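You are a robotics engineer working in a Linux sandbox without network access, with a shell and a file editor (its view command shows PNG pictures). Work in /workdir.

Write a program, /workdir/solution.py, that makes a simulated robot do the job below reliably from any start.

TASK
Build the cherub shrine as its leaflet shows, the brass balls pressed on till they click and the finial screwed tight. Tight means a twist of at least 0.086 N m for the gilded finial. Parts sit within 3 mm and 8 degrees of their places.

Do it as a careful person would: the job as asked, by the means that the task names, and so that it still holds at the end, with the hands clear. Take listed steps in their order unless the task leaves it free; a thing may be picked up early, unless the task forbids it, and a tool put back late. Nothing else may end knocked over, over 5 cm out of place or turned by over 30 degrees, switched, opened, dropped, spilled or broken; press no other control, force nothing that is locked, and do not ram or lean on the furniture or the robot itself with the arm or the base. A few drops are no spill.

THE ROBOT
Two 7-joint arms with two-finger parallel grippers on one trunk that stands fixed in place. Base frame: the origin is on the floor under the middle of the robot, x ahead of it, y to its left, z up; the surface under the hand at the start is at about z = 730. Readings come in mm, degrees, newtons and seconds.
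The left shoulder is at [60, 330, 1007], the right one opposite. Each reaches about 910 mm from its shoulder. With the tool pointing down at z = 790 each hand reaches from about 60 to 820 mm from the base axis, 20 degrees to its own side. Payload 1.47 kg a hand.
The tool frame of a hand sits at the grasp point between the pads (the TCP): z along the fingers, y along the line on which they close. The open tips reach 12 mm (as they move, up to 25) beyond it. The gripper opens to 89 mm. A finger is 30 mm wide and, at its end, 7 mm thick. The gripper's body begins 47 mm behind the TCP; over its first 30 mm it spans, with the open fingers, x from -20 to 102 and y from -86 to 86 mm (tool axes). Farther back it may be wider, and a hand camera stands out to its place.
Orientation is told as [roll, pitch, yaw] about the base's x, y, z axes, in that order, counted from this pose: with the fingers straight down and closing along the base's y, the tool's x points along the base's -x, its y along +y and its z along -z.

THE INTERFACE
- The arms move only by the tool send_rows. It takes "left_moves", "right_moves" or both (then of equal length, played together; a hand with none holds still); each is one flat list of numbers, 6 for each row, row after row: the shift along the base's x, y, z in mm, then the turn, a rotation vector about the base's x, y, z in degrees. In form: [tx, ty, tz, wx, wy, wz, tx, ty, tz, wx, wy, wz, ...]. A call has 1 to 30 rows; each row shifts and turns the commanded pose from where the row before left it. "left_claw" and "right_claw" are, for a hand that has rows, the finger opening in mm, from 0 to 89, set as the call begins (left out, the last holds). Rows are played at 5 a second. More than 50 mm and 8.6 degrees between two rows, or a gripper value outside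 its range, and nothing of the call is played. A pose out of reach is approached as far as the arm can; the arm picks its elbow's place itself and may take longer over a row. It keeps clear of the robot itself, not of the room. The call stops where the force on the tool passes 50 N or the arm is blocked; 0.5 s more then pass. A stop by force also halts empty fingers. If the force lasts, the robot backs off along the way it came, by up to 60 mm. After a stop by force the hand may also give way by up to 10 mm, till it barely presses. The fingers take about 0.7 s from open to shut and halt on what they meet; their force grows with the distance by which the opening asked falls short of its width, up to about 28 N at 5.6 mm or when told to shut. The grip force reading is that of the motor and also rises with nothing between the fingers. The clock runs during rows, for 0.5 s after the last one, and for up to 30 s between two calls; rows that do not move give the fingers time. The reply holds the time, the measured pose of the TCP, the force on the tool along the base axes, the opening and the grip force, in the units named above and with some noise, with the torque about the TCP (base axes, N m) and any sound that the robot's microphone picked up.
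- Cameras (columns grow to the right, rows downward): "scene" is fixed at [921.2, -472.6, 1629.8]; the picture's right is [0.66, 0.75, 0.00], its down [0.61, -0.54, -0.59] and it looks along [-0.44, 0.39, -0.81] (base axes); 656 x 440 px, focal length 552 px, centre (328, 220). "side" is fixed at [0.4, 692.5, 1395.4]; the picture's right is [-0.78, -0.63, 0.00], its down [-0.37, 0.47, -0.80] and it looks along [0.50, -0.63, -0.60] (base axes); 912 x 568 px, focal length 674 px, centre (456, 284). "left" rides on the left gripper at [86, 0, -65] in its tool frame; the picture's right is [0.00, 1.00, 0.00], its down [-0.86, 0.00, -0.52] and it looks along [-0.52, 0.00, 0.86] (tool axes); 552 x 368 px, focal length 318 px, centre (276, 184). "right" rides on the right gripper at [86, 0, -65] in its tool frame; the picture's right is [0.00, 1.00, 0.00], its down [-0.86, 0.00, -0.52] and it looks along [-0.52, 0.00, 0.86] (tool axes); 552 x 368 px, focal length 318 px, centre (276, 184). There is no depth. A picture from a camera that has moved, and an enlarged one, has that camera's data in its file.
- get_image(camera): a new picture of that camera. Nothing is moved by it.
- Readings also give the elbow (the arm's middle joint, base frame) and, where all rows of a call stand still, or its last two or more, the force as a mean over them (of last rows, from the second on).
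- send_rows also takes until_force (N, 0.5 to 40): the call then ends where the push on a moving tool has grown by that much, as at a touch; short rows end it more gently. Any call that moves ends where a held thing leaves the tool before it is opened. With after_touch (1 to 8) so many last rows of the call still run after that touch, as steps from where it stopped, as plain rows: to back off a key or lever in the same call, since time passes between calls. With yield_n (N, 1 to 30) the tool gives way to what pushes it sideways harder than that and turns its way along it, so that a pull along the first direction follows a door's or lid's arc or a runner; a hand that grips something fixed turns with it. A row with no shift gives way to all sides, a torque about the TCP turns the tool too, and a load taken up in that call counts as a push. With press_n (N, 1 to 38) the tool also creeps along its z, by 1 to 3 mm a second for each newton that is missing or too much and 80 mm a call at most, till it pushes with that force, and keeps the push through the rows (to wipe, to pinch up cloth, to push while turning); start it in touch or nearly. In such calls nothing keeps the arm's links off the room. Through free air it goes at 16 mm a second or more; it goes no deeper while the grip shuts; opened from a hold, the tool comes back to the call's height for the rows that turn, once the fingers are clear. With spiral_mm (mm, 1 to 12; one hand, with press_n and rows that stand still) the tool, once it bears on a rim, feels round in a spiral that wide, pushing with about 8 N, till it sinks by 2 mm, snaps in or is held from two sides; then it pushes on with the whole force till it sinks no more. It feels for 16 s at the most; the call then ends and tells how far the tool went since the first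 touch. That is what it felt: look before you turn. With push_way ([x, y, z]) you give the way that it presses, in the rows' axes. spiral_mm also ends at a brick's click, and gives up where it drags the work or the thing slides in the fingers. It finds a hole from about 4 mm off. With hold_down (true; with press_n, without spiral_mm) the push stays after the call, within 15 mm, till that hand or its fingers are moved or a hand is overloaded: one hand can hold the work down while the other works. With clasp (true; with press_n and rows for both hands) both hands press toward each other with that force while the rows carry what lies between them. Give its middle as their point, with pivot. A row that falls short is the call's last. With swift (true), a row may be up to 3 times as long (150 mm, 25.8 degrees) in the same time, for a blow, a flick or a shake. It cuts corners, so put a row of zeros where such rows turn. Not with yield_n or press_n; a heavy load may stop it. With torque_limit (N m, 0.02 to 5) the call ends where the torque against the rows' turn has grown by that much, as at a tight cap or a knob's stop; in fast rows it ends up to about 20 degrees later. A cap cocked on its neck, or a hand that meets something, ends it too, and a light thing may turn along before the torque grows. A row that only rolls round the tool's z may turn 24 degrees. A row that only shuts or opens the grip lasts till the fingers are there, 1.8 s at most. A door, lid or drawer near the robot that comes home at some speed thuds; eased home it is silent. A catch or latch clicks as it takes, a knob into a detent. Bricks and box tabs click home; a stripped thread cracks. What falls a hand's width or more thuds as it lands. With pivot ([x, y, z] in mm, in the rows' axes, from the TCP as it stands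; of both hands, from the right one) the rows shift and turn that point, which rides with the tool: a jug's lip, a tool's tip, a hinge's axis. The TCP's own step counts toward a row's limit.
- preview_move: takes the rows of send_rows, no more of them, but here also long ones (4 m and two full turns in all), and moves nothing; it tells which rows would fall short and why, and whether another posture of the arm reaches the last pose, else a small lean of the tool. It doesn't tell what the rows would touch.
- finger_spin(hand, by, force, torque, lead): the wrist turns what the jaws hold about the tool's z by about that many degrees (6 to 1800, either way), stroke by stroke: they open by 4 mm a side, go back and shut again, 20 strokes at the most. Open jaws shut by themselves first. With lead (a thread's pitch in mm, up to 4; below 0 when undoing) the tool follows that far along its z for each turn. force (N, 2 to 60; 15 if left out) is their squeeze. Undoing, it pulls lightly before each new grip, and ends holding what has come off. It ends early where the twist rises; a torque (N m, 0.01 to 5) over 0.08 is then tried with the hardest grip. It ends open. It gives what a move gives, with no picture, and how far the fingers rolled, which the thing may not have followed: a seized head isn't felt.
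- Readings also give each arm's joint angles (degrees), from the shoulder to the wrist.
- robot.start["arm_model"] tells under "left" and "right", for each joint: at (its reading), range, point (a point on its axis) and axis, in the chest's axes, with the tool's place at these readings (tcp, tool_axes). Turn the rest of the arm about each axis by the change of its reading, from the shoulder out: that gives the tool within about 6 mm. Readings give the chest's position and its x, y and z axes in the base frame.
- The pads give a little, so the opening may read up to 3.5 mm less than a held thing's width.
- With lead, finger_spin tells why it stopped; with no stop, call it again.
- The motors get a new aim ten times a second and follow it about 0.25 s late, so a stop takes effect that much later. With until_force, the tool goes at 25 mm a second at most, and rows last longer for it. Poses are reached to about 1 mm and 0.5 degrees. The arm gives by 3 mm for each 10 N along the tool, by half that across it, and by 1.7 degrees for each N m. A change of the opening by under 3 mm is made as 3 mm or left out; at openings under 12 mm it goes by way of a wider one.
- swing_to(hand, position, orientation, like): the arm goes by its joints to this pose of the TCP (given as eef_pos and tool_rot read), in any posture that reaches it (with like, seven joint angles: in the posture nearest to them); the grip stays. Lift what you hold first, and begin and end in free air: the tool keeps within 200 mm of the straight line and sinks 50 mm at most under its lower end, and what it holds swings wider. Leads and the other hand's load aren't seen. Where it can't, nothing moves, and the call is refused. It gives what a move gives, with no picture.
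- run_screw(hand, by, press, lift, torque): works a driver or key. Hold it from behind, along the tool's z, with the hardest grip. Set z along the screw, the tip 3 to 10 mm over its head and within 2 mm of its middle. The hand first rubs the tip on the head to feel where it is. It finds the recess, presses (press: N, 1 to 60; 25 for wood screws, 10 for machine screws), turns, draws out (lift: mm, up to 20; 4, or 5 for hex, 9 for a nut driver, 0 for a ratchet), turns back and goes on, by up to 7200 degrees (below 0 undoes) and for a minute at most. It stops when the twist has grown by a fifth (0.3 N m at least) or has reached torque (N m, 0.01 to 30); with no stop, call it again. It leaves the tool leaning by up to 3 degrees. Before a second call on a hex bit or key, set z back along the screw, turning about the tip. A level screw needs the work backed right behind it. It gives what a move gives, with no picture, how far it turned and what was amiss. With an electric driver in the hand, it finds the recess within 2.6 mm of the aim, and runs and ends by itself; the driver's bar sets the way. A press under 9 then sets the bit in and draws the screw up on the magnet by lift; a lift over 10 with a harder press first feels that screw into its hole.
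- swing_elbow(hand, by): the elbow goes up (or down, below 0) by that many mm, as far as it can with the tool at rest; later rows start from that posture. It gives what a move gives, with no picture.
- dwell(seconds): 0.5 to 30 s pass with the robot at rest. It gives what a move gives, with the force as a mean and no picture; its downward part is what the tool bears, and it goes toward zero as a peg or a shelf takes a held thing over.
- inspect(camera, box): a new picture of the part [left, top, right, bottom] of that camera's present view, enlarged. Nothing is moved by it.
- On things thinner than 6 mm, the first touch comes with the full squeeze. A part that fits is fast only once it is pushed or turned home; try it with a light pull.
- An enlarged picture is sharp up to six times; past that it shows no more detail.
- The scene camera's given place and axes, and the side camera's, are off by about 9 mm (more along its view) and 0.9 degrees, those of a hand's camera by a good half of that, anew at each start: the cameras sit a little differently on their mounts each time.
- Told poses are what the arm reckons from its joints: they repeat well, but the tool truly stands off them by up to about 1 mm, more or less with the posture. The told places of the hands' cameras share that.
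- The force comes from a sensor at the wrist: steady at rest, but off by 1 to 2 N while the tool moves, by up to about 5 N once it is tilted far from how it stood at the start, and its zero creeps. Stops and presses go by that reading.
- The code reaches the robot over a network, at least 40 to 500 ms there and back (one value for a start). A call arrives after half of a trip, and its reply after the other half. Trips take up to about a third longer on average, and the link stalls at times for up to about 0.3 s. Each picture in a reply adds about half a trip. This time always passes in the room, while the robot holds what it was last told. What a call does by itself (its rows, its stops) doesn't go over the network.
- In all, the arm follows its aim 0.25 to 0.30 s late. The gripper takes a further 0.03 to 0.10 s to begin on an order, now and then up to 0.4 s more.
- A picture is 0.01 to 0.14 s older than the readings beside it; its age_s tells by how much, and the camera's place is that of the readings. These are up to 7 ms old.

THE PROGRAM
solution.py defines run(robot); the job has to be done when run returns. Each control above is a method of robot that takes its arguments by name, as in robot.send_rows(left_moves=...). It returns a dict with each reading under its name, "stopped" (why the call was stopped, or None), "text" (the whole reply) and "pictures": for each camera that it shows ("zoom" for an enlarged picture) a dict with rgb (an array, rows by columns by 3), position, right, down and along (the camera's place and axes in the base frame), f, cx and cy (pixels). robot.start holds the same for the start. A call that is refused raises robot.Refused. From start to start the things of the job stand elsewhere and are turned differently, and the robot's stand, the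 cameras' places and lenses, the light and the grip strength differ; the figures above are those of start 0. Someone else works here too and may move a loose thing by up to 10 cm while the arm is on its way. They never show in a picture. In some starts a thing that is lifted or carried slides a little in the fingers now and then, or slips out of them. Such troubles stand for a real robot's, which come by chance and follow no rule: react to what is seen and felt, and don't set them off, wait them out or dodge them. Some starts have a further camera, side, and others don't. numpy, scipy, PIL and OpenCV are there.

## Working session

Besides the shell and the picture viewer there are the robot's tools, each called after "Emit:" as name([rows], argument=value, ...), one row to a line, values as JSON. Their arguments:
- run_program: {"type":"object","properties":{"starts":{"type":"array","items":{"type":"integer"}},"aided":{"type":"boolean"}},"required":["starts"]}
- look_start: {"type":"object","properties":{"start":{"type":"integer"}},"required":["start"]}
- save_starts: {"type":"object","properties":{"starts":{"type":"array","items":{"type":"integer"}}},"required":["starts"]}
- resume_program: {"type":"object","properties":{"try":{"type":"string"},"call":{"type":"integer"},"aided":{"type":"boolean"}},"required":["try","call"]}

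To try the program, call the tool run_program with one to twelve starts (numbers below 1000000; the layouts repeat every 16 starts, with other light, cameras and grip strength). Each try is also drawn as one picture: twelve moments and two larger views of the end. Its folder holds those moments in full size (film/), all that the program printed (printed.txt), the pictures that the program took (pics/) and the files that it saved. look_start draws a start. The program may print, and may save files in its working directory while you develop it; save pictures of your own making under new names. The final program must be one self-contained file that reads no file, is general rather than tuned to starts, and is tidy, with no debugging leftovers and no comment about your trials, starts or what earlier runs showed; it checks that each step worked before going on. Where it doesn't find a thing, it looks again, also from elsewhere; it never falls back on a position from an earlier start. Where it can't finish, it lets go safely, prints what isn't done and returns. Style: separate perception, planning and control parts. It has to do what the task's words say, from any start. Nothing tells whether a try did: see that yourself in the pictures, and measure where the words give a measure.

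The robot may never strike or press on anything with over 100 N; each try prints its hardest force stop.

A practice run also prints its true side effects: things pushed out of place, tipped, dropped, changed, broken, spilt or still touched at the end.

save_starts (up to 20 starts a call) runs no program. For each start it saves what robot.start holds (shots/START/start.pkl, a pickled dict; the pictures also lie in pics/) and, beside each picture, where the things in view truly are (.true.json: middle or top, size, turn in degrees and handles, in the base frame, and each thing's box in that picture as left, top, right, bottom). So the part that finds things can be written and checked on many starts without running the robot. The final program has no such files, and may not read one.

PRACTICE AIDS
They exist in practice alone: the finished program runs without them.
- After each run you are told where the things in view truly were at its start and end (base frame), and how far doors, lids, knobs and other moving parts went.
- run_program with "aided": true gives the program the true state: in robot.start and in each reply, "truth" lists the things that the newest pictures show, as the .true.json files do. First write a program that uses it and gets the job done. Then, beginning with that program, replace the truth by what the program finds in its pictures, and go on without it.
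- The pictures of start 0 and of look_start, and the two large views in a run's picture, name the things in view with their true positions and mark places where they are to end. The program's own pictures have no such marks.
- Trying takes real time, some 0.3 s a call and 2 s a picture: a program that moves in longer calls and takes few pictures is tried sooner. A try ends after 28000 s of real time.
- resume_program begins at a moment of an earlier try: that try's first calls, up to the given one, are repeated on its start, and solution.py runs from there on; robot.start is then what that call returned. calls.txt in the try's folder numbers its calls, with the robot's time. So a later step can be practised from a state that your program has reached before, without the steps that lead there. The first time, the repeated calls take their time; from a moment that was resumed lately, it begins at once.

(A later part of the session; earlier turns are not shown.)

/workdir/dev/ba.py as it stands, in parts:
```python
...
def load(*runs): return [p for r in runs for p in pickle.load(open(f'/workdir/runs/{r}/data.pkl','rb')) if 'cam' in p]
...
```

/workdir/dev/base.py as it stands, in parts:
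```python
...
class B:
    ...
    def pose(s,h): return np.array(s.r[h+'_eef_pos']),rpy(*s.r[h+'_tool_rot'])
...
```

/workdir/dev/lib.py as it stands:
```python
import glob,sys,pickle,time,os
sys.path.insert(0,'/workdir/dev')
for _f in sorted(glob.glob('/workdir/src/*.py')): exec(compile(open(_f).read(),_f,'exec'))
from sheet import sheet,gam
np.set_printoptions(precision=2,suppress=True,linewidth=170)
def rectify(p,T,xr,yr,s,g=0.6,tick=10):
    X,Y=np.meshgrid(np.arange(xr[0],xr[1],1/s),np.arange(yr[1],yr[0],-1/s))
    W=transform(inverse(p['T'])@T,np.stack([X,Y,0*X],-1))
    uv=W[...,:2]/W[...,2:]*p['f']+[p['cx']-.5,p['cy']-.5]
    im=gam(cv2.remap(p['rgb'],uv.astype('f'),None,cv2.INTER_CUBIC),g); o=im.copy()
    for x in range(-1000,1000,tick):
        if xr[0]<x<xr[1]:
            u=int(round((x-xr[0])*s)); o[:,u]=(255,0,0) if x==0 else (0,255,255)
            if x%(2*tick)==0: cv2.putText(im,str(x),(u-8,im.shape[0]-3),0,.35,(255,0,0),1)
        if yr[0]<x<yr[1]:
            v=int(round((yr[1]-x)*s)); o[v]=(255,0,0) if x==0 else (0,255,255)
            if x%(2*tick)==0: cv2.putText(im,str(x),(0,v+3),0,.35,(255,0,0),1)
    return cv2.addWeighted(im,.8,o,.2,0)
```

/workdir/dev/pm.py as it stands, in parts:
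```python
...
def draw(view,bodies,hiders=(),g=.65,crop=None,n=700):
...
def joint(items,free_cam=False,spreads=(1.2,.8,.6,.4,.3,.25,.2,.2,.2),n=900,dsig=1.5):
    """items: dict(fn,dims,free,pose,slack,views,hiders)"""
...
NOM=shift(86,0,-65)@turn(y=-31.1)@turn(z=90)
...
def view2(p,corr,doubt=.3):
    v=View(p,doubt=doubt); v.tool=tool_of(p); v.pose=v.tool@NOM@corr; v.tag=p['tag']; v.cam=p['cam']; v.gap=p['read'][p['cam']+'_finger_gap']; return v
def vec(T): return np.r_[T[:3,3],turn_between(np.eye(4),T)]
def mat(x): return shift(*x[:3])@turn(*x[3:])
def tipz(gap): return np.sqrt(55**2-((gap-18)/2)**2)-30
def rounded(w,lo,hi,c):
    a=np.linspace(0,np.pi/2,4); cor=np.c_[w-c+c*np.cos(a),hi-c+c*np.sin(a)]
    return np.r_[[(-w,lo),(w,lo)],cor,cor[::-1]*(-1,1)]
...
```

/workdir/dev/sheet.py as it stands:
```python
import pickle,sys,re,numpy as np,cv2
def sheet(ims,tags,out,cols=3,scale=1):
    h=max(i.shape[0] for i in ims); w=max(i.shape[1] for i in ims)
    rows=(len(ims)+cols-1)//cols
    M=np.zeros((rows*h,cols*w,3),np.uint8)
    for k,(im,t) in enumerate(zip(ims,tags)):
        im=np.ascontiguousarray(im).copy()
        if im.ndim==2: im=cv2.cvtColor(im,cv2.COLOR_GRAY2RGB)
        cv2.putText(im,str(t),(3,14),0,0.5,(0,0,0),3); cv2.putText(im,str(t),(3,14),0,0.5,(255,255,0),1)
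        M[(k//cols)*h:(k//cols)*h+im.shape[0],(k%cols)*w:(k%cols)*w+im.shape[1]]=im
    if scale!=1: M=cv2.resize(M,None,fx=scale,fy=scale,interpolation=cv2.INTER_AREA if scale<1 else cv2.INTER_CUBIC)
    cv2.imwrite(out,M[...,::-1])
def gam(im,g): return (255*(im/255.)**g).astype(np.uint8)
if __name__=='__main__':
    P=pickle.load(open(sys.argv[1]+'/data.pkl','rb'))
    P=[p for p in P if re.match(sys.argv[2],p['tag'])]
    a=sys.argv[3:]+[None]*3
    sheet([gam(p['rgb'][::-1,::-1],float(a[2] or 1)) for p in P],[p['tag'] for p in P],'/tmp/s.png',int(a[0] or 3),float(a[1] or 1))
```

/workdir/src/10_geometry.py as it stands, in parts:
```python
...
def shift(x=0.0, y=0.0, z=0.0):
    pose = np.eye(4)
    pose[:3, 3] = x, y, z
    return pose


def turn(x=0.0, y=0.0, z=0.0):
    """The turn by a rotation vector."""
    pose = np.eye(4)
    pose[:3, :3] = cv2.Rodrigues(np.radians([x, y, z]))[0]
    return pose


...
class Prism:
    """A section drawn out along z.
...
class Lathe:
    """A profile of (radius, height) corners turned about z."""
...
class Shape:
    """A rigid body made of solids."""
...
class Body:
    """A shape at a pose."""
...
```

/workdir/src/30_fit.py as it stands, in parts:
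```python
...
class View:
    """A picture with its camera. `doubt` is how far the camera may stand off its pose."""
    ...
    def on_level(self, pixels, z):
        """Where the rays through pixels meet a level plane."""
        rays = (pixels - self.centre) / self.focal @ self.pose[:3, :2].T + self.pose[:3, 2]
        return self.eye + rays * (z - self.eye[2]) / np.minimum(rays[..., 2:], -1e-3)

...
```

View /tmp/s.png

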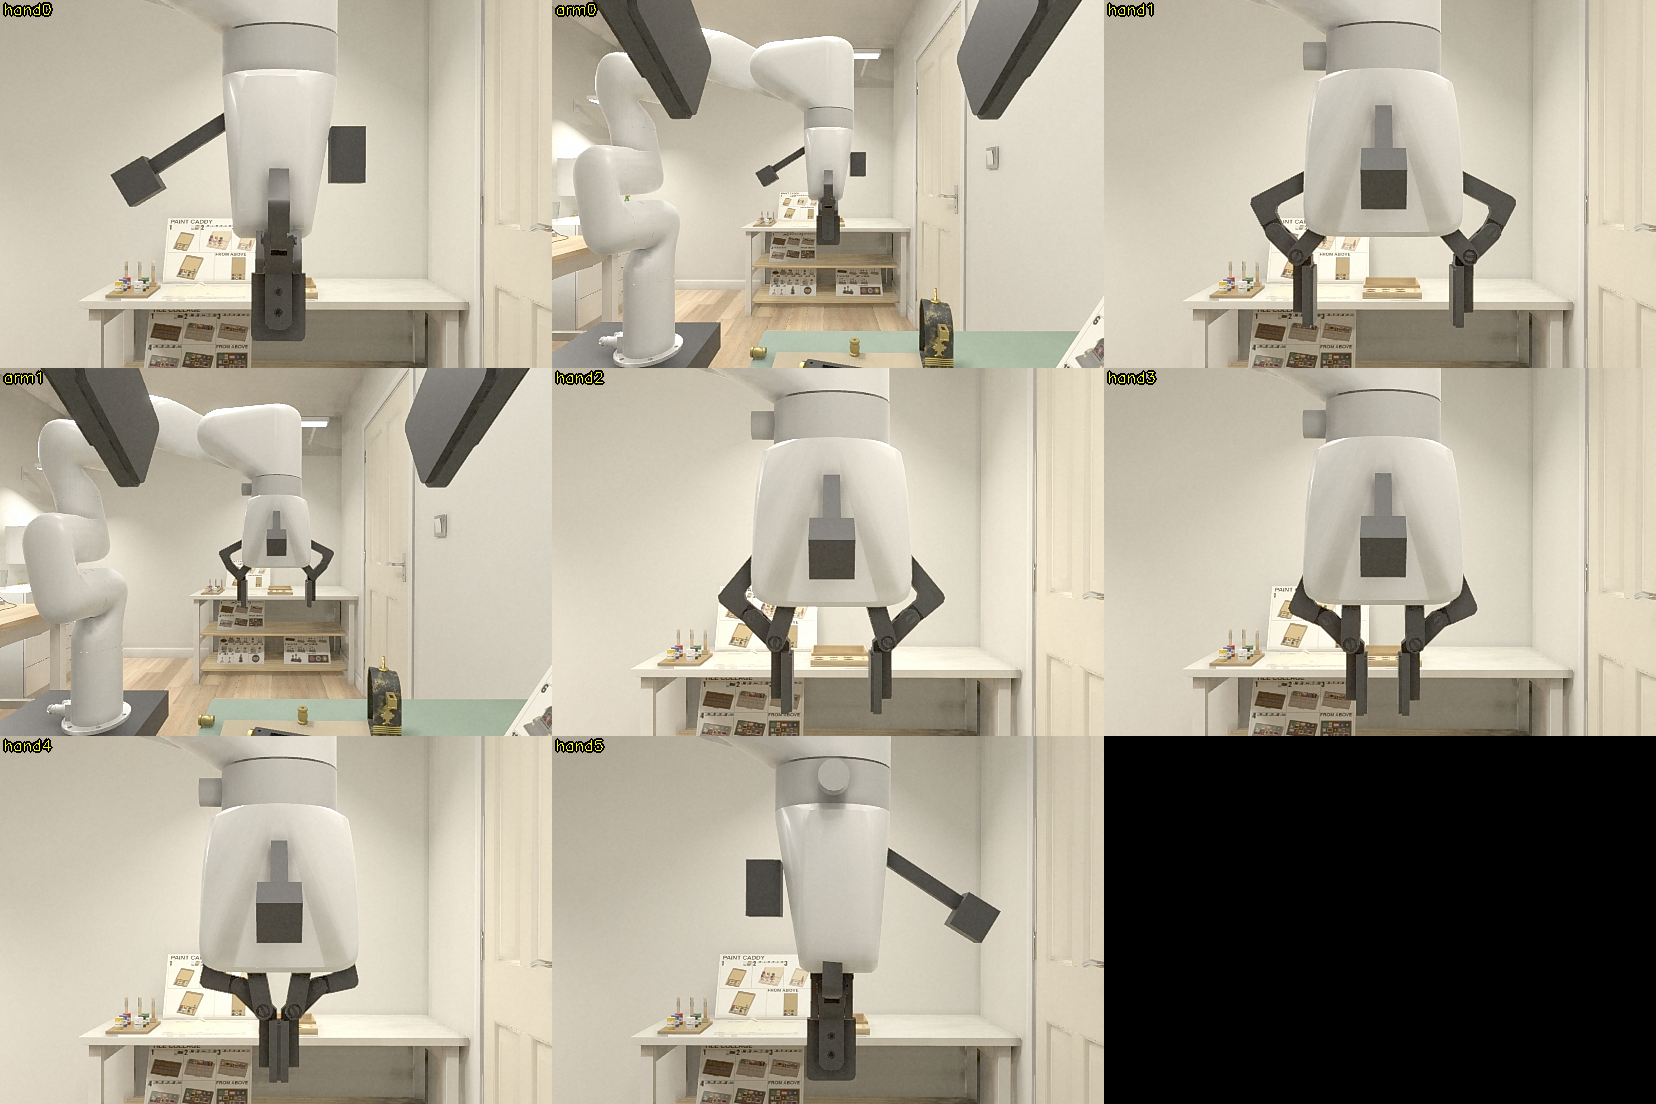

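```bash
cd /workdir/dev; cat >> pm.py <<'E'
def finger_pose(gap,side): return np.diag([1,side,1,1.])@np.diag([side,1,1,1.])@shift(0,gap/2,tipz(gap))
def finger_views(p,corr):
    out=[]
    for side in(1,-1):
        v=View(p,doubt=.03); v.pose=inverse(finger_pose(p['read'][p['cam']+'_finger_gap'],side))@NOM@corr; v.tag=p['tag']; v.cam=p['cam']; out.append(v)
    return out
E
cat > /tmp/a.py <<'E'
from pm import *
P=pickle.load(open('cal0.pkl','rb')); C=pickle.load(open('C0.pkl','rb'))
V=[v for p in P if p['tag'] in('fing89','fing70','fing50','fing30','fing15','fcl') for v in finger_views(p,C['left'])]
for v in V: v.doubt=.1
it=dict(fn=finger,pose=np.eye(4),slack=[1,0,0,0,0,0],views=V)
p0=[v.pose.copy() for v in V]
joint([it],n=500)
for v,q in zip(V,p0): print(v.tag,(v.pose-q)[:3,3])
sheet([draw(v,[it['body']],crop=(520,440)) for v in (V[0],V[1],V[4],V[7],V[10],V[11])],range(6),'/tmp/s.png',3)
E
python3 - < /tmp/a.py
```

```text
finger [-0.09 -0.   -0.  ] yaw -0.00 tilt 0.00 sup 0.70 inner=0.27 mid=0.26 outer=7.70 w=14.79 tip=-0.58 c=-0.24 pw=14.70 pt=-0.54 pc=3.03? pl=-37.90 bw=7.86 bo=14.24 bt=-6.97? ln=-38.45 bc=5.99?
drift rms [0.05 0.17 0.04]
fing89 [-0.1  -0.21  0.05]
fing89 [ 0.11 -0.32  0.08]
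fing70 [-0.01  0.03 -0.  ]
fing70 [ 0.06 -0.11 -0.  ]
fing50 [-0.01  0.02 -0.02]
fing50 [ 0.01 -0.13  0.03]
fing30 [ 0.02  0.19 -0.03]
fing30 [-0.03 -0.01  0.03]
fing15 [ 0.01  0.2  -0.03]
fing15 [-0.04  0.01  0.02]
fcl [-0.04  0.27 -0.08]
fcl [ 0.02  0.06 -0.02]
```

View /tmp/s.png

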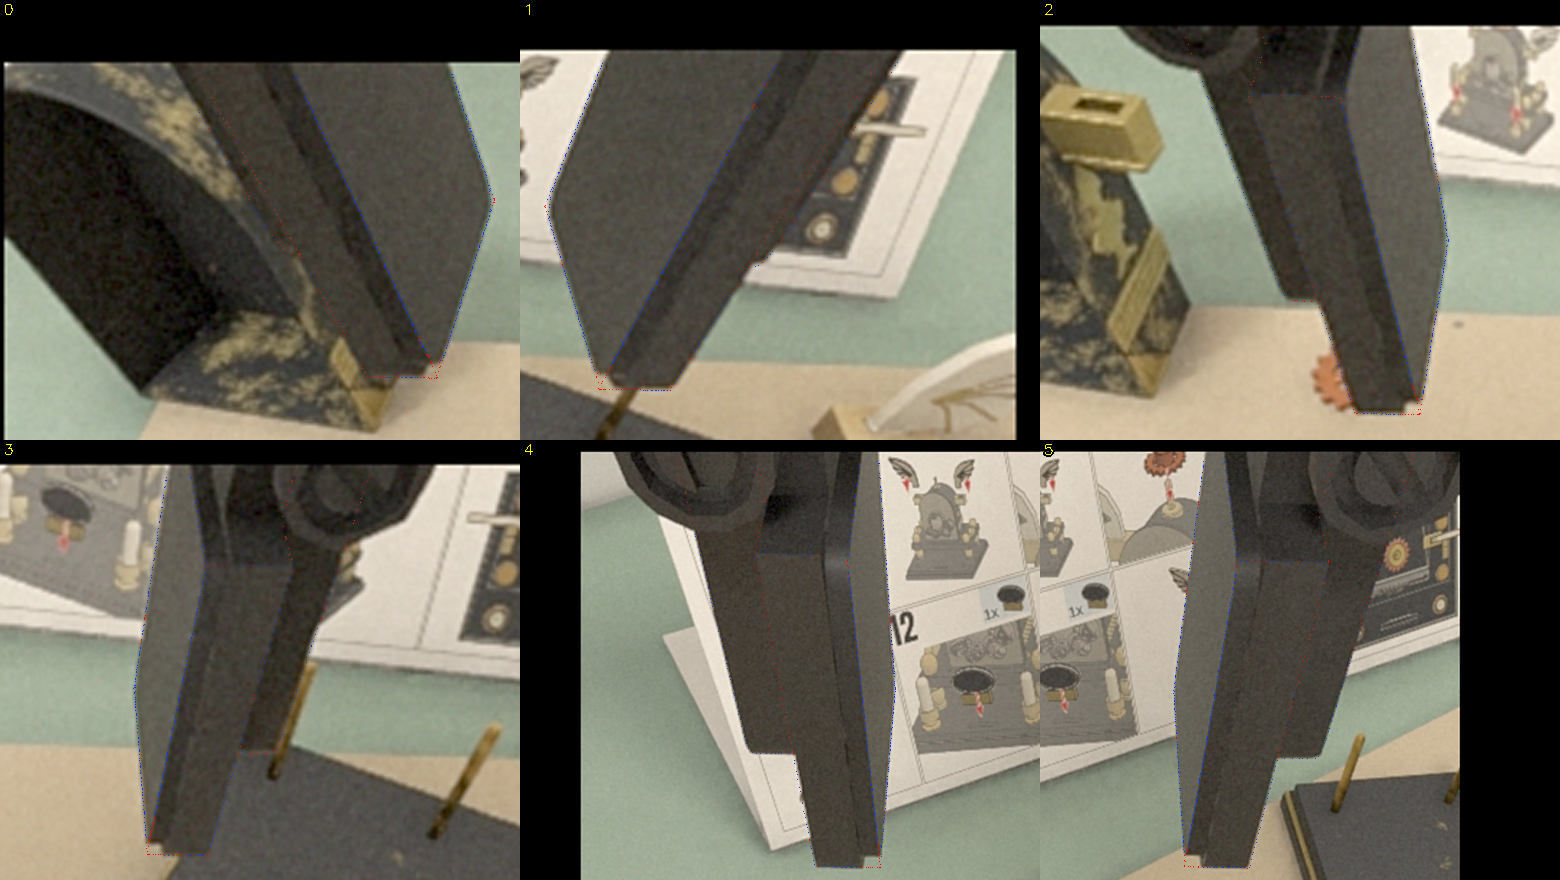

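```bash
cd /workdir/dev; cat > /tmp/a.py <<'E'
from pm import *
P=pickle.load(open('cal0.pkl','rb')); C=pickle.load(open('C0.pkl','rb'))
V=[v for p in P if p['tag'] in('fing89','fing70','fing50','fing30','fing15','fcl') for v in finger_views(p,C['left'])]
for v in V: v.doubt=.02
it=dict(fn=finger,pose=np.eye(4),slack=[0,0,0,0,0,0],views=V,fix='tip pc bc pl',dims=dict(c=2,pc=2,mid=1.7))
p0=[v.pose.copy() for v in V]
c=joint([it],n=500,free_cam=True,spreads=(.5,.4,.3,.3,.2,.2,.15,.15,.15,.15,.15))
print(vec(C['left']),vec(C['left']@mat(c['left'])))
for v in V: v.doubt=.1
p0=[v.pose.copy() for v in V]
it['free']=[]; joint([it],n=500,spreads=(.2,.15,.15))
for v,q in zip(V,p0): print(v.tag,(v.pose-q)[:3,3])
sheet([draw(v,[it['body']],crop=(520,440)) for v in (V[0],V[4],V[10])],range(6),'/tmp/s.png',3)
E
python3 - < /tmp/a.py; cp /tmp/s.png /tmp/t.png;  python3 sheet.py ../runs/004_start0 'tip[035]' 3 1 .5
```

```text
finger [ 0. -0. -0.] yaw 0.00 tilt 0.00 sup 0.60 inner=0.00 mid=1.82 outer=6.89 w=15.84 c=0.22 pw=14.47 pt=0.94 bw=7.67 bo=13.86 bt=-5.19 ln=-37.50
drift rms [0.   0.01 0.  ]
[ 1.23 -4.52 -0.58 -0.22 -0.27 -1.07] [ 1.39 -4.26  1.82  0.14 -0.3  -1.09]
finger [ 0.  0. -0.] yaw 0.00 tilt 0.00 sup 0.61 
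drift rms [0.02 0.04 0.02]
fing89 [-0.03 -0.04  0.  ]
fing89 [ 0.01 -0.02  0.  ]
fing70 [ 0.02  0.07 -0.01]
fing70 [-0.02  0.05 -0.02]
fing50 [-0.01 -0.04  0.01]
fing50 [-0.02 -0.02  0.03]
fing30 [0.02 0.01 0.01]
fing30 [-0.04  0.    0.03]
fing15 [ 0.01 -0.06  0.01]
fing15 [-0.02 -0.06  0.02]
fcl [-0.03  0.02 -0.01]
fcl [ 0.03  0.02 -0.01]
```

View /tmp/t.png

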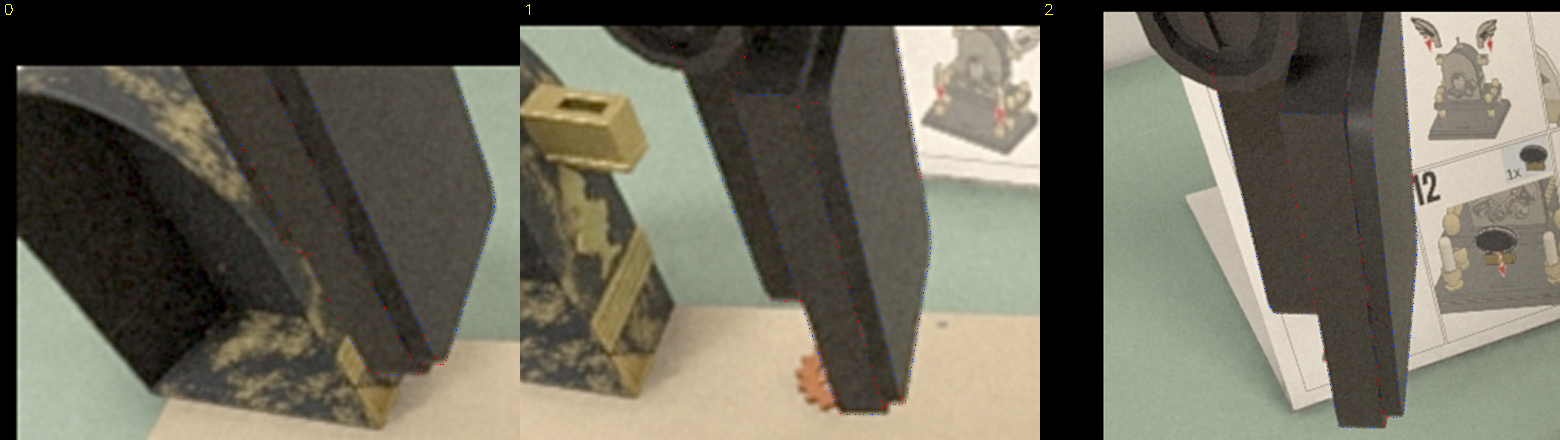

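View /tmp/s.png

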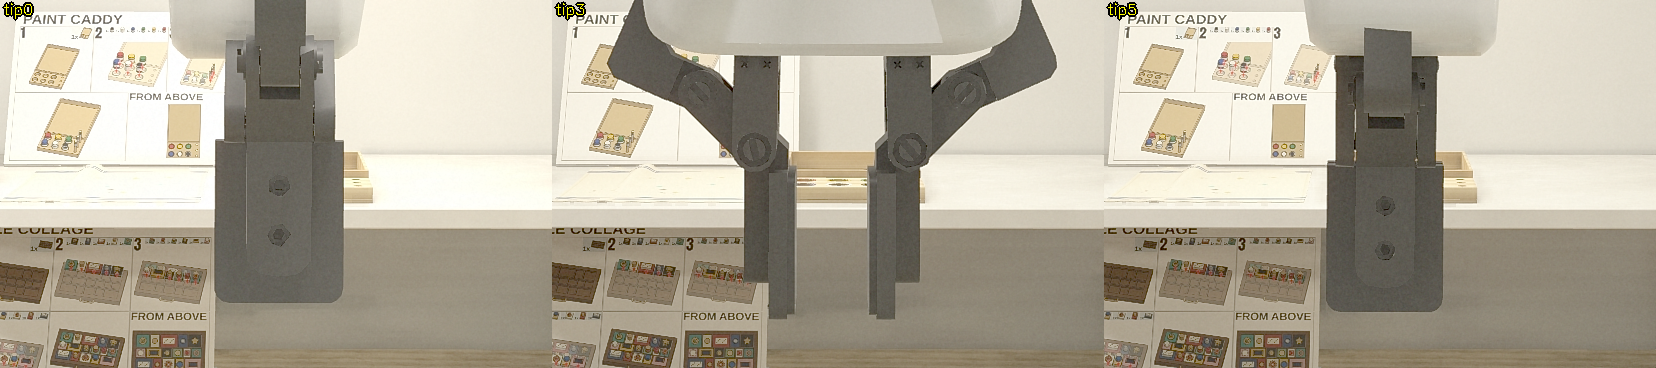

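```bash
cd /workdir/dev; cat > /tmp/a.py <<'E'
from pm import *
P=pickle.load(open('cal0.pkl','rb')); C=pickle.load(open('C0.pkl','rb'))
c0=mat([ 1.39,-4.26,1.82,0.14,-0.3,-1.09]); c0=inverse(NOM)@shift(z=-1.8)@NOM@c0
V=[v for p in P if p['tag'] in('fing89','fing70','fing50','fing30','fing15','fcl') for v in finger_views(p,c0)]
for v in V: v.doubt=.03
it=dict(fn=finger,pose=np.eye(4),slack=[0,0,0,0,0,0],views=V,fix='tip pc bc pl c',dims=dict(c=4,pc=2.5,mid=1.8,outer=6.9,w=15.9,pw=14.5,pt=-.9,bw=7.7,bo=13.9,bt=-7,ln=-39.3,pl=-38))
c=joint([it],n=500,free_cam=True,spreads=(.3,.3,.2,.2,.15,.15,.15,.15,.15))
cl=c0@mat(c['left']); print(vec(C['left']),vec(cl))
F=it['body'].shape
def both(gap): 
    d=it['dims']
    return Shape(*[Prism(rounded(w,lo,hi,c),-b,-a,pose=finger_pose(gap,s)@turn(x=90)) for s in(1,-1) for w,lo,hi,c,a,b in[(d['pw'],d['pl'],d['pt'],d['pc'],d['inner'],d['mid']),(d['w'],d['ln'],0,d['c'],d['mid'],d['outer']),(d['bw'],d['ln']-8,d['bt'],d['bc'],d['outer'],d['bo'])]])
out={}
for p in P:
  if p['tag'] in('fing89','fing70','fing50','fing30','fing15','fcl','fcr'):
    v=View(p,doubt=0); v.pose=NOM; t=time.time()
    f=fit(Body(both(p['read'][p['cam']+'_finger_gap']),np.eye(4)),[v],[3,3,3,.6,.6,.6],4)
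    f=fit(Body(both(p['read'][p['cam']+'_finger_gap']),f.pose),[v],[3,3,3,.6,.6,.6],.5)
    out[p['tag']]=inverse(NOM)@inverse(f.pose)@NOM
    print(p['tag'],vec(out[p['tag']]),f.support,time.time()-t)
pickle.dump(dict(left=cl,right=out['fcr']),open('C1.pkl','wb'))
E
python3 - < /tmp/a.py
```

```text
finger [ 0. -0.  0.] yaw 0.00 tilt 0.00 sup 0.60 inner=0.02 mid=1.79 outer=6.84 w=16.00 pw=14.50 pt=-1.15 bw=7.69 bo=13.86 bt=-7.42 ln=-39.73
drift rms [0.01 0.02 0.  ]
[ 1.23 -4.52 -0.58 -0.22 -0.27 -1.07] [ 1.38 -3.41  0.04 -0.02 -0.31 -1.1 ]
fing89 [ 1.18 -3.1   0.04  0.16 -0.22 -1.12] 0.5944466020026837 0.08698558807373047
fing70 [ 1.17 -3.59 -0.21 -0.07 -0.21 -1.18] 0.5784548179680183 0.08207488059997559
fing50 [ 1.41 -3.4   0.21  0.01 -0.31 -1.06] 0.5948725617566022 0.07796645164489746
fing30 [ 1.39 -3.47 -0.07 -0.   -0.3  -1.08] 0.6069330220099857 0.07804131507873535
fing15 [ 1.44 -2.86  0.36  0.24 -0.32 -1.03] 0.600092483663176 0.08071041107177734
fcl [ 1.43 -3.56 -0.03 -0.12 -0.32 -1.1 ] 0.6284631826971142 0.07947373390197754
fcr [ 1.7   2.01  1.    0.36  0.18 -0.1 ] 0.6533257536732758 0.07560420036315918
```

```bash
cd /workdir/dev; python3 sheet.py ../runs/004_start0 'ball|candle|med|wing|panel|rack[02]' 4 .85 .6
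```

```text
(no output)
```

View /tmp/s.png

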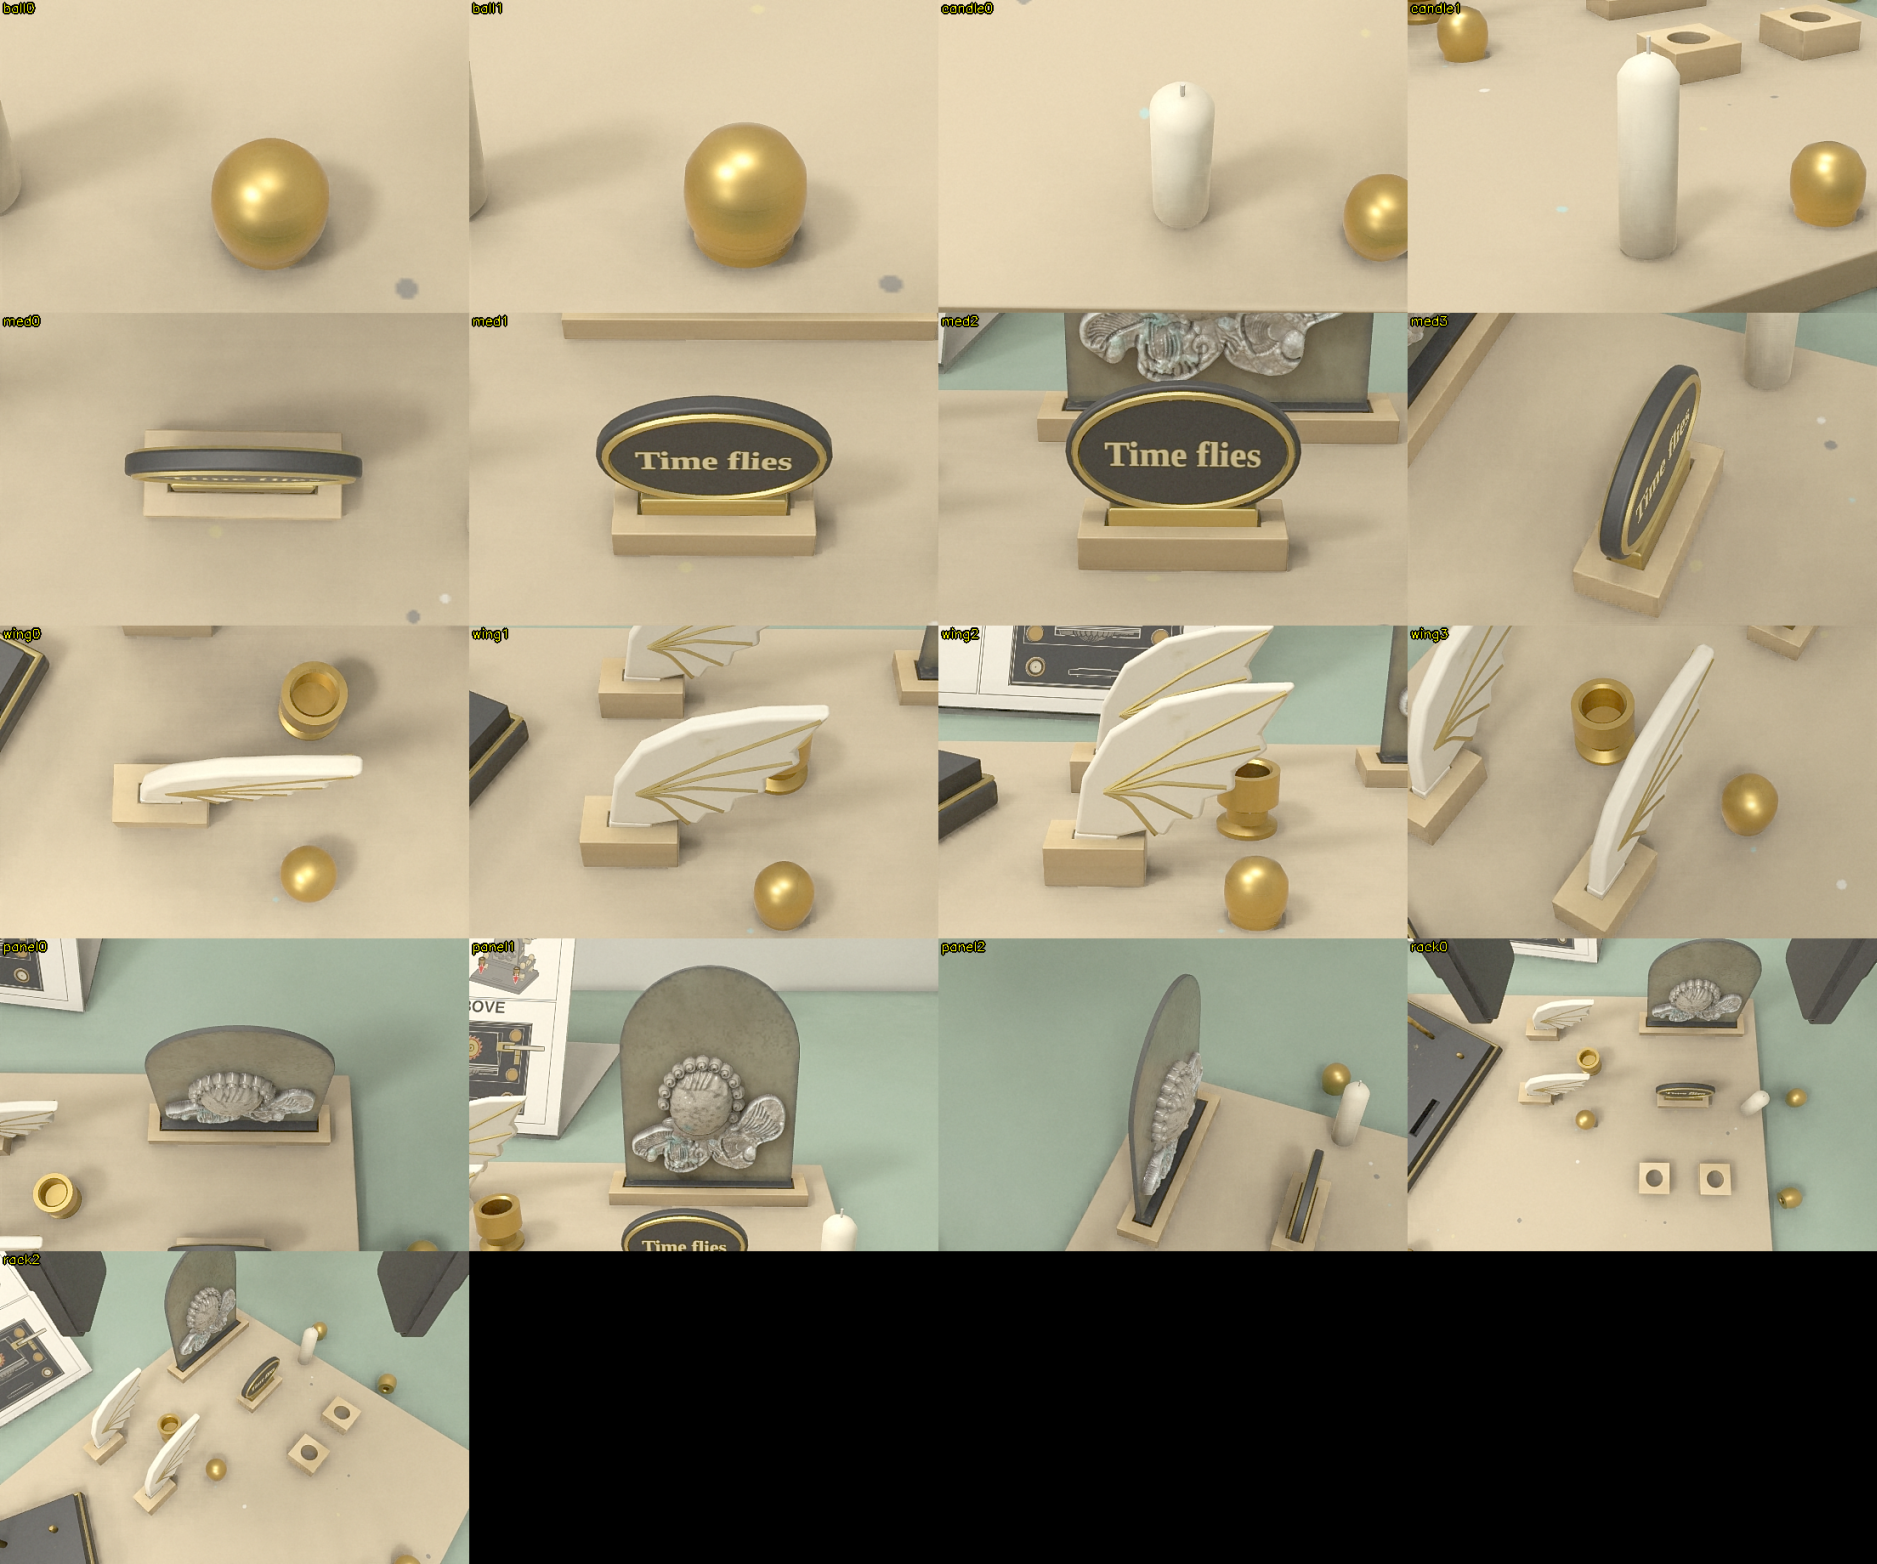

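```bash
cd /workdir/dev; cat > /tmp/a.py <<'E'
from pm import *
P=pickle.load(open('cal0.pkl','rb')); C=pickle.load(open('C1.pkl','rb'))
V={p['tag']:view2(p,C['right']) for p in P if p['cam']=='right'}
S=lambda *k:[v for t,v in V.items() if t.startswith(k)]
def px(tag,u,v,z): return V[tag].on_level(np.array([551-u/.85,367-v/.85]),z)
b=px('ball0',270,200,753); print(b)
cs=np.array([[345,-230],[519,-403]]); c=px('candle0',243,205,742); print(c)
B=shift(486,-48,742)@turn(z=-.6)
def on(x,y): return B@shift(x,y)@turn(z=-90)
def first(fn,pose,views,slack=[3,3,.3,0,0,1],**d):
    f=fit(Body(fn(**d),pose),views,slack,3); print(fn.__name__,f.pose[:3,3],f.support); return f.pose
flat=[2,2,.3,0,0,0]
items=[dict(fn=ball,pose=first(ball,shift(b[0],b[1],742),S('ball','candle')),slack=flat,views=S('ball','candle')),
 dict(fn=candle,pose=first(candle,shift(345,-230,742),S('candle')),slack=flat,views=S('candle')),
 dict(fn=medal,pose=first(medal,shift(531,-338,742)@turn(z=-90.6),S('med')),slack=[2,2,.3,.3,.3,1],views=S('med'),hiders=[3]),
 dict(fn=stand,pose=first(stand,shift(531,-338,742)@turn(z=-90.6),S('med')),slack=[2,2,.3,0,0,1],views=S('med'),hiders=[2]),
 dict(fn=wing,pose=first(wing,shift(533,-194,742.35)@turn(z=-90.6)@turn(y=3),S('wing')),slack=[2,2,.3,0,1,1],views=S('wing'),hiders=[5]),
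 dict(fn=stand,dims=dict(w=30,d=20,h=12,hw=15,hd=7),pose=first(stand,shift(533,-194,742)@turn(z=-90.6),S('wing'),w=30,d=20,h=12,hw=15,hd=7),slack=[2,2,.3,0,0,1],views=S('wing'),hiders=[4]),
 dict(fn=panel,pose=first(panel,shift(611,-349,742)@turn(z=-90.6),S('panel')),slack=[2,2,.3,.3,1,1],views=S('panel','med2','wing1'),hiders=[7,2]),
 dict(fn=stand,dims=dict(w=110,d=24,h=8,hw=95,hd=11),pose=first(stand,shift(610,-349,742)@turn(z=-90.6),S('panel'),w=110,d=24,h=8,hw=95,hd=11),slack=[2,2,.3,0,0,1],views=S('panel','med2','med1','wing1'),hiders=[6,2]),
]
joint(items,n=700)
pickle.dump([(i['fn'].__name__,i['dims'],i['pose']) for i in items],open('/tmp/fit.pkl','wb'))
bd=[i['body'] for i in items]
ims=[draw(V[t],[bd[i] for i in k],crop=(480,400)) for t,k in [('ball1',[0]),('candle1',[1]),('med2',[2,3]),('med3',[2,3]),('wing2',[4,5]),('wing3',[4,5]),('wing0',[4,5]),('panel1',[6,7]),('panel2',[6,7]),('panel0',[6,7])]]
for t,u,v in(('rack0',1790-1408,1197-938),('rack2',387,1383-1251)):
    im=gam(V[t].rgb[::-1,::-1],.7); u,v=int(u/.85),int(v/.85); ims.append(cv2.resize(im[v-25:v+25,u-30:u+30],(480,400),interpolation=cv2.INTER_CUBIC))
sheet(ims,range(20),'/tmp/s.png',4)
E
time python3 - < /tmp/a.py
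```

```text
[ 337.23 -278.65  753.  ]
[ 346.   -230.15  742.  ]
ball [ 338.9  -279.09  740.43] 0.5622281882582472
candle [ 346.18 -229.94  742.21] 0.5540879004492901
medal [ 531.26 -337.82  742.14] 0.5432772903413852
stand [ 530.75 -337.85  742.89] 0.3864222482990889
wing [ 532.77 -192.52  743.55] 0.4205570359133754
stand [ 533.61 -192.78  742.77] 0.32988023983801634
panel [ 614.12 -349.35  741.84] 0.5969638266617355
stand [ 611.21 -349.29  742.21] 0.4855370008876468
ball [ 338.74 -278.98  741.68] yaw -0.58 tilt 0.00 sup 0.84 c=8.00 cz=0.15 r1=9.27 z1=5.87? r2=9.56 z2=8.91? r3=9.33 z3=12.86 r4=7.13 z4=16.87 r5=3.84? z5=18.65? h=20.30
candle [ 345.97 -229.86  741.45] yaw 0.10 tilt 0.00 sup 0.53 r=6.98 z1=41.08? r2=6.90 z2=45.03 z3=45.34? h=49.56
medal [ 531.38 -337.96  742.22] yaw -90.39 tilt 0.16 sup 0.61 w=55.64 h=30.84 cz=27.41 t=2.52 tw=35.78 td=7.65 th=13.55 gw=53.18 gh=29.73 iw=49.29 ih=26.64 gt=2.48
stand [ 531.31 -337.87  742.69] yaw -90.65 tilt 0.00 sup 0.66 w=49.66 d=21.57 h=8.78 hw=37.56 hd=9.76
wing [ 532.74 -192.53  743.64] yaw -90.18 tilt 3.01 sup 0.61 t=2.82 tw=13.43 td=6.39 th=13.88 x0=-6.69 z0=13.40? x1=6.24? z1=14.12? x2=16.28? z2=17.20? x3=21.58 z3=15.88? x4=24.56 z4=21.52 x5=32.14 z5=21.83? x6=33.11 z6=29.33 x7=42.45 z7=32.52 x8=42.52 z8=39.40? x9=51.55 z9=46.87 x10=48.15 z10=52.12 x11=57.59 z11=66.25 x12=38.04? z12=64.32 x13=18.52 z13=58.71 x14=4.20 z14=48.37 x15=-4.73 z15=31.51?
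stand [ 532.78 -193.08  742.69] yaw -90.78 tilt 0.00 sup 0.68 w=31.55 d=19.78 h=13.63 hw=15.13 hd=7.10
panel [ 612.51 -348.89  741.87] yaw -90.49 tilt 0.19 sup 0.73 w=93.32 h=131.87 f=-0.27? b=2.67? fw=94.00? fd=10.65? fh=8.00
stand [ 611.23 -348.82  742.87] yaw -90.49 tilt 0.00 sup 0.80 w=109.69 d=23.97 h=7.68 hw=96.06 hd=11.51
drift rms [0.22 0.3  0.26]
real	0m4.479s
user	0m7.556s
sys	0m0.270s
```

View /tmp/s.png

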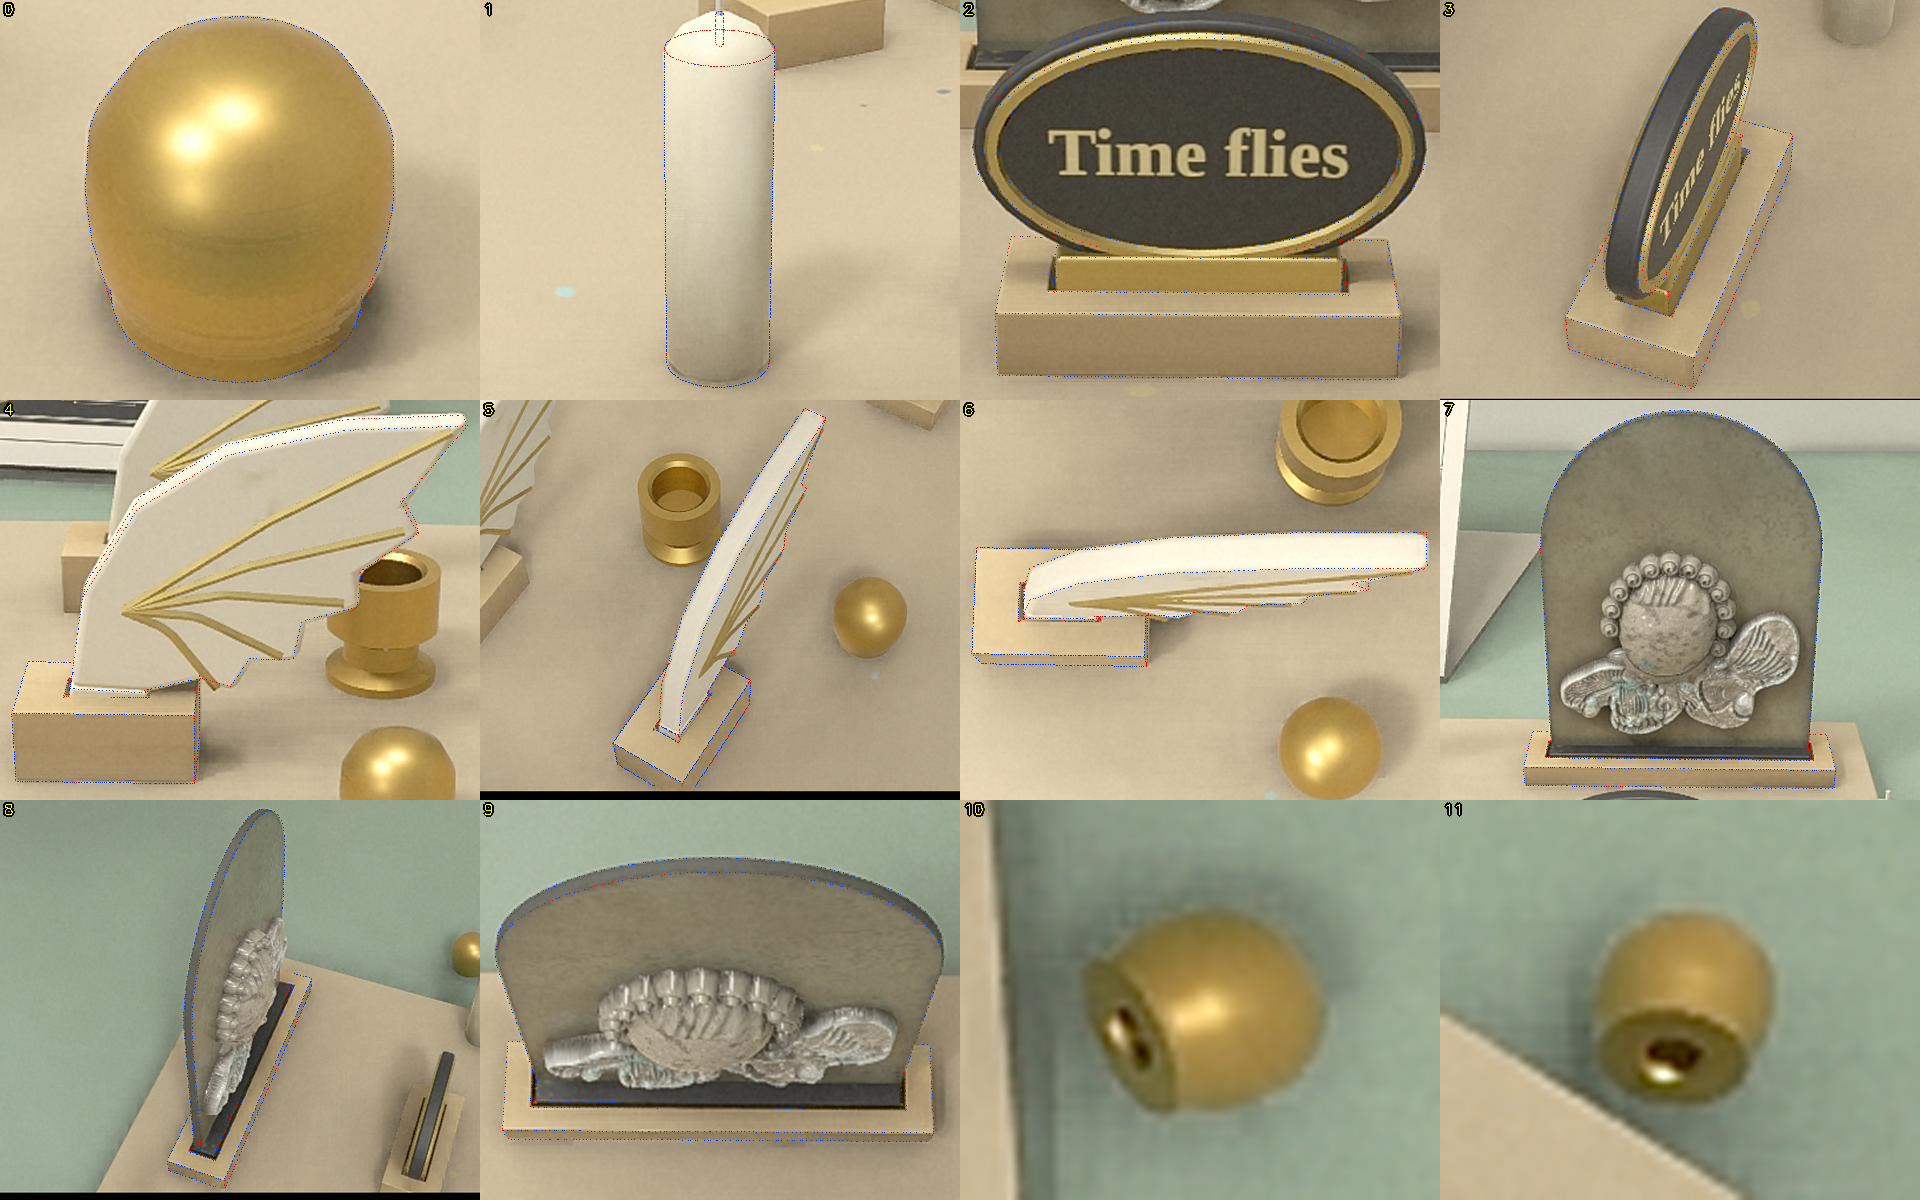

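```bash
cd /workdir/dev; cat > /tmp/a.py <<'E'
from pm import *
P=pickle.load(open('cal0.pkl','rb')); C=pickle.load(open('C1.pkl','rb'))
V={p['tag']:view2(p,C[p['cam']]) for p in P if p['cam'] in C}
S=lambda *k:[v for t,v in V.items() if t.startswith(k)]
flat=[2,2,.1,0,0,0]
def ball(c=8,cz=1.8,r1=8.9,z1=5,r2=9.55,z2=8.6,r3=9.33,z3=12.6,r4=7.1,z4=16.6,r5=3.8,z5=19,h=20):
    return Shape(Lathe([(0,10),(2.5,10),(2.5,0),(c,0),(c,cz),(r1,z1),(r2,z2),(r3,z3),(r4,z4),(r5,z5),(0,h)]))
items=[dict(fn=ball,pose=shift(338.74,-278.98,742),slack=flat,views=S('ball','candle')),
 dict(fn=candle,dims=dict(z1=45,r2=4.8,z2=48,z3=49.3,h=53),pose=shift(346,-229.86,742),slack=flat,views=S('candle')),]
joint(items,n=700,spreads=(.5,.4,.3,.2,.2,.15,.15),dsig=.5)
bd=[i['body'] for i in items]
ims=[draw(V[t],[bd[i] for i in k],crop=(552,368)) for t,k in [('ball1',[0]),('candle1',[1]),('candle1',[0])]]
ims+=[gam(V[t].rgb[::-1,::-1],.7) for t in('leafall','rot0l','rot0r','rot1l','rot1r','cal0')]
sheet(ims,range(20),'/tmp/s.png',3)
E
time python3 - < /tmp/a.py
```

```text
ball [ 338.44 -278.86  742.16] yaw -0.00 tilt 0.00 sup 0.84 c=8.00 cz=0.42 r1=9.13 z1=4.93 r2=9.53 z2=8.66 r3=9.31 z3=12.80 r4=7.11 z4=16.82 r5=3.67? z5=18.68 h=20.00?
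candle [ 345.71 -229.88  741.86] yaw -0.00 tilt 0.00 sup 0.67 r=6.97 z1=44.66 r2=4.70 z2=47.56 z3=49.70 h=53.53
drift rms [0.18 0.18 0.11]
real	0m1.490s
user	0m2.457s
sys	0m0.206s
```

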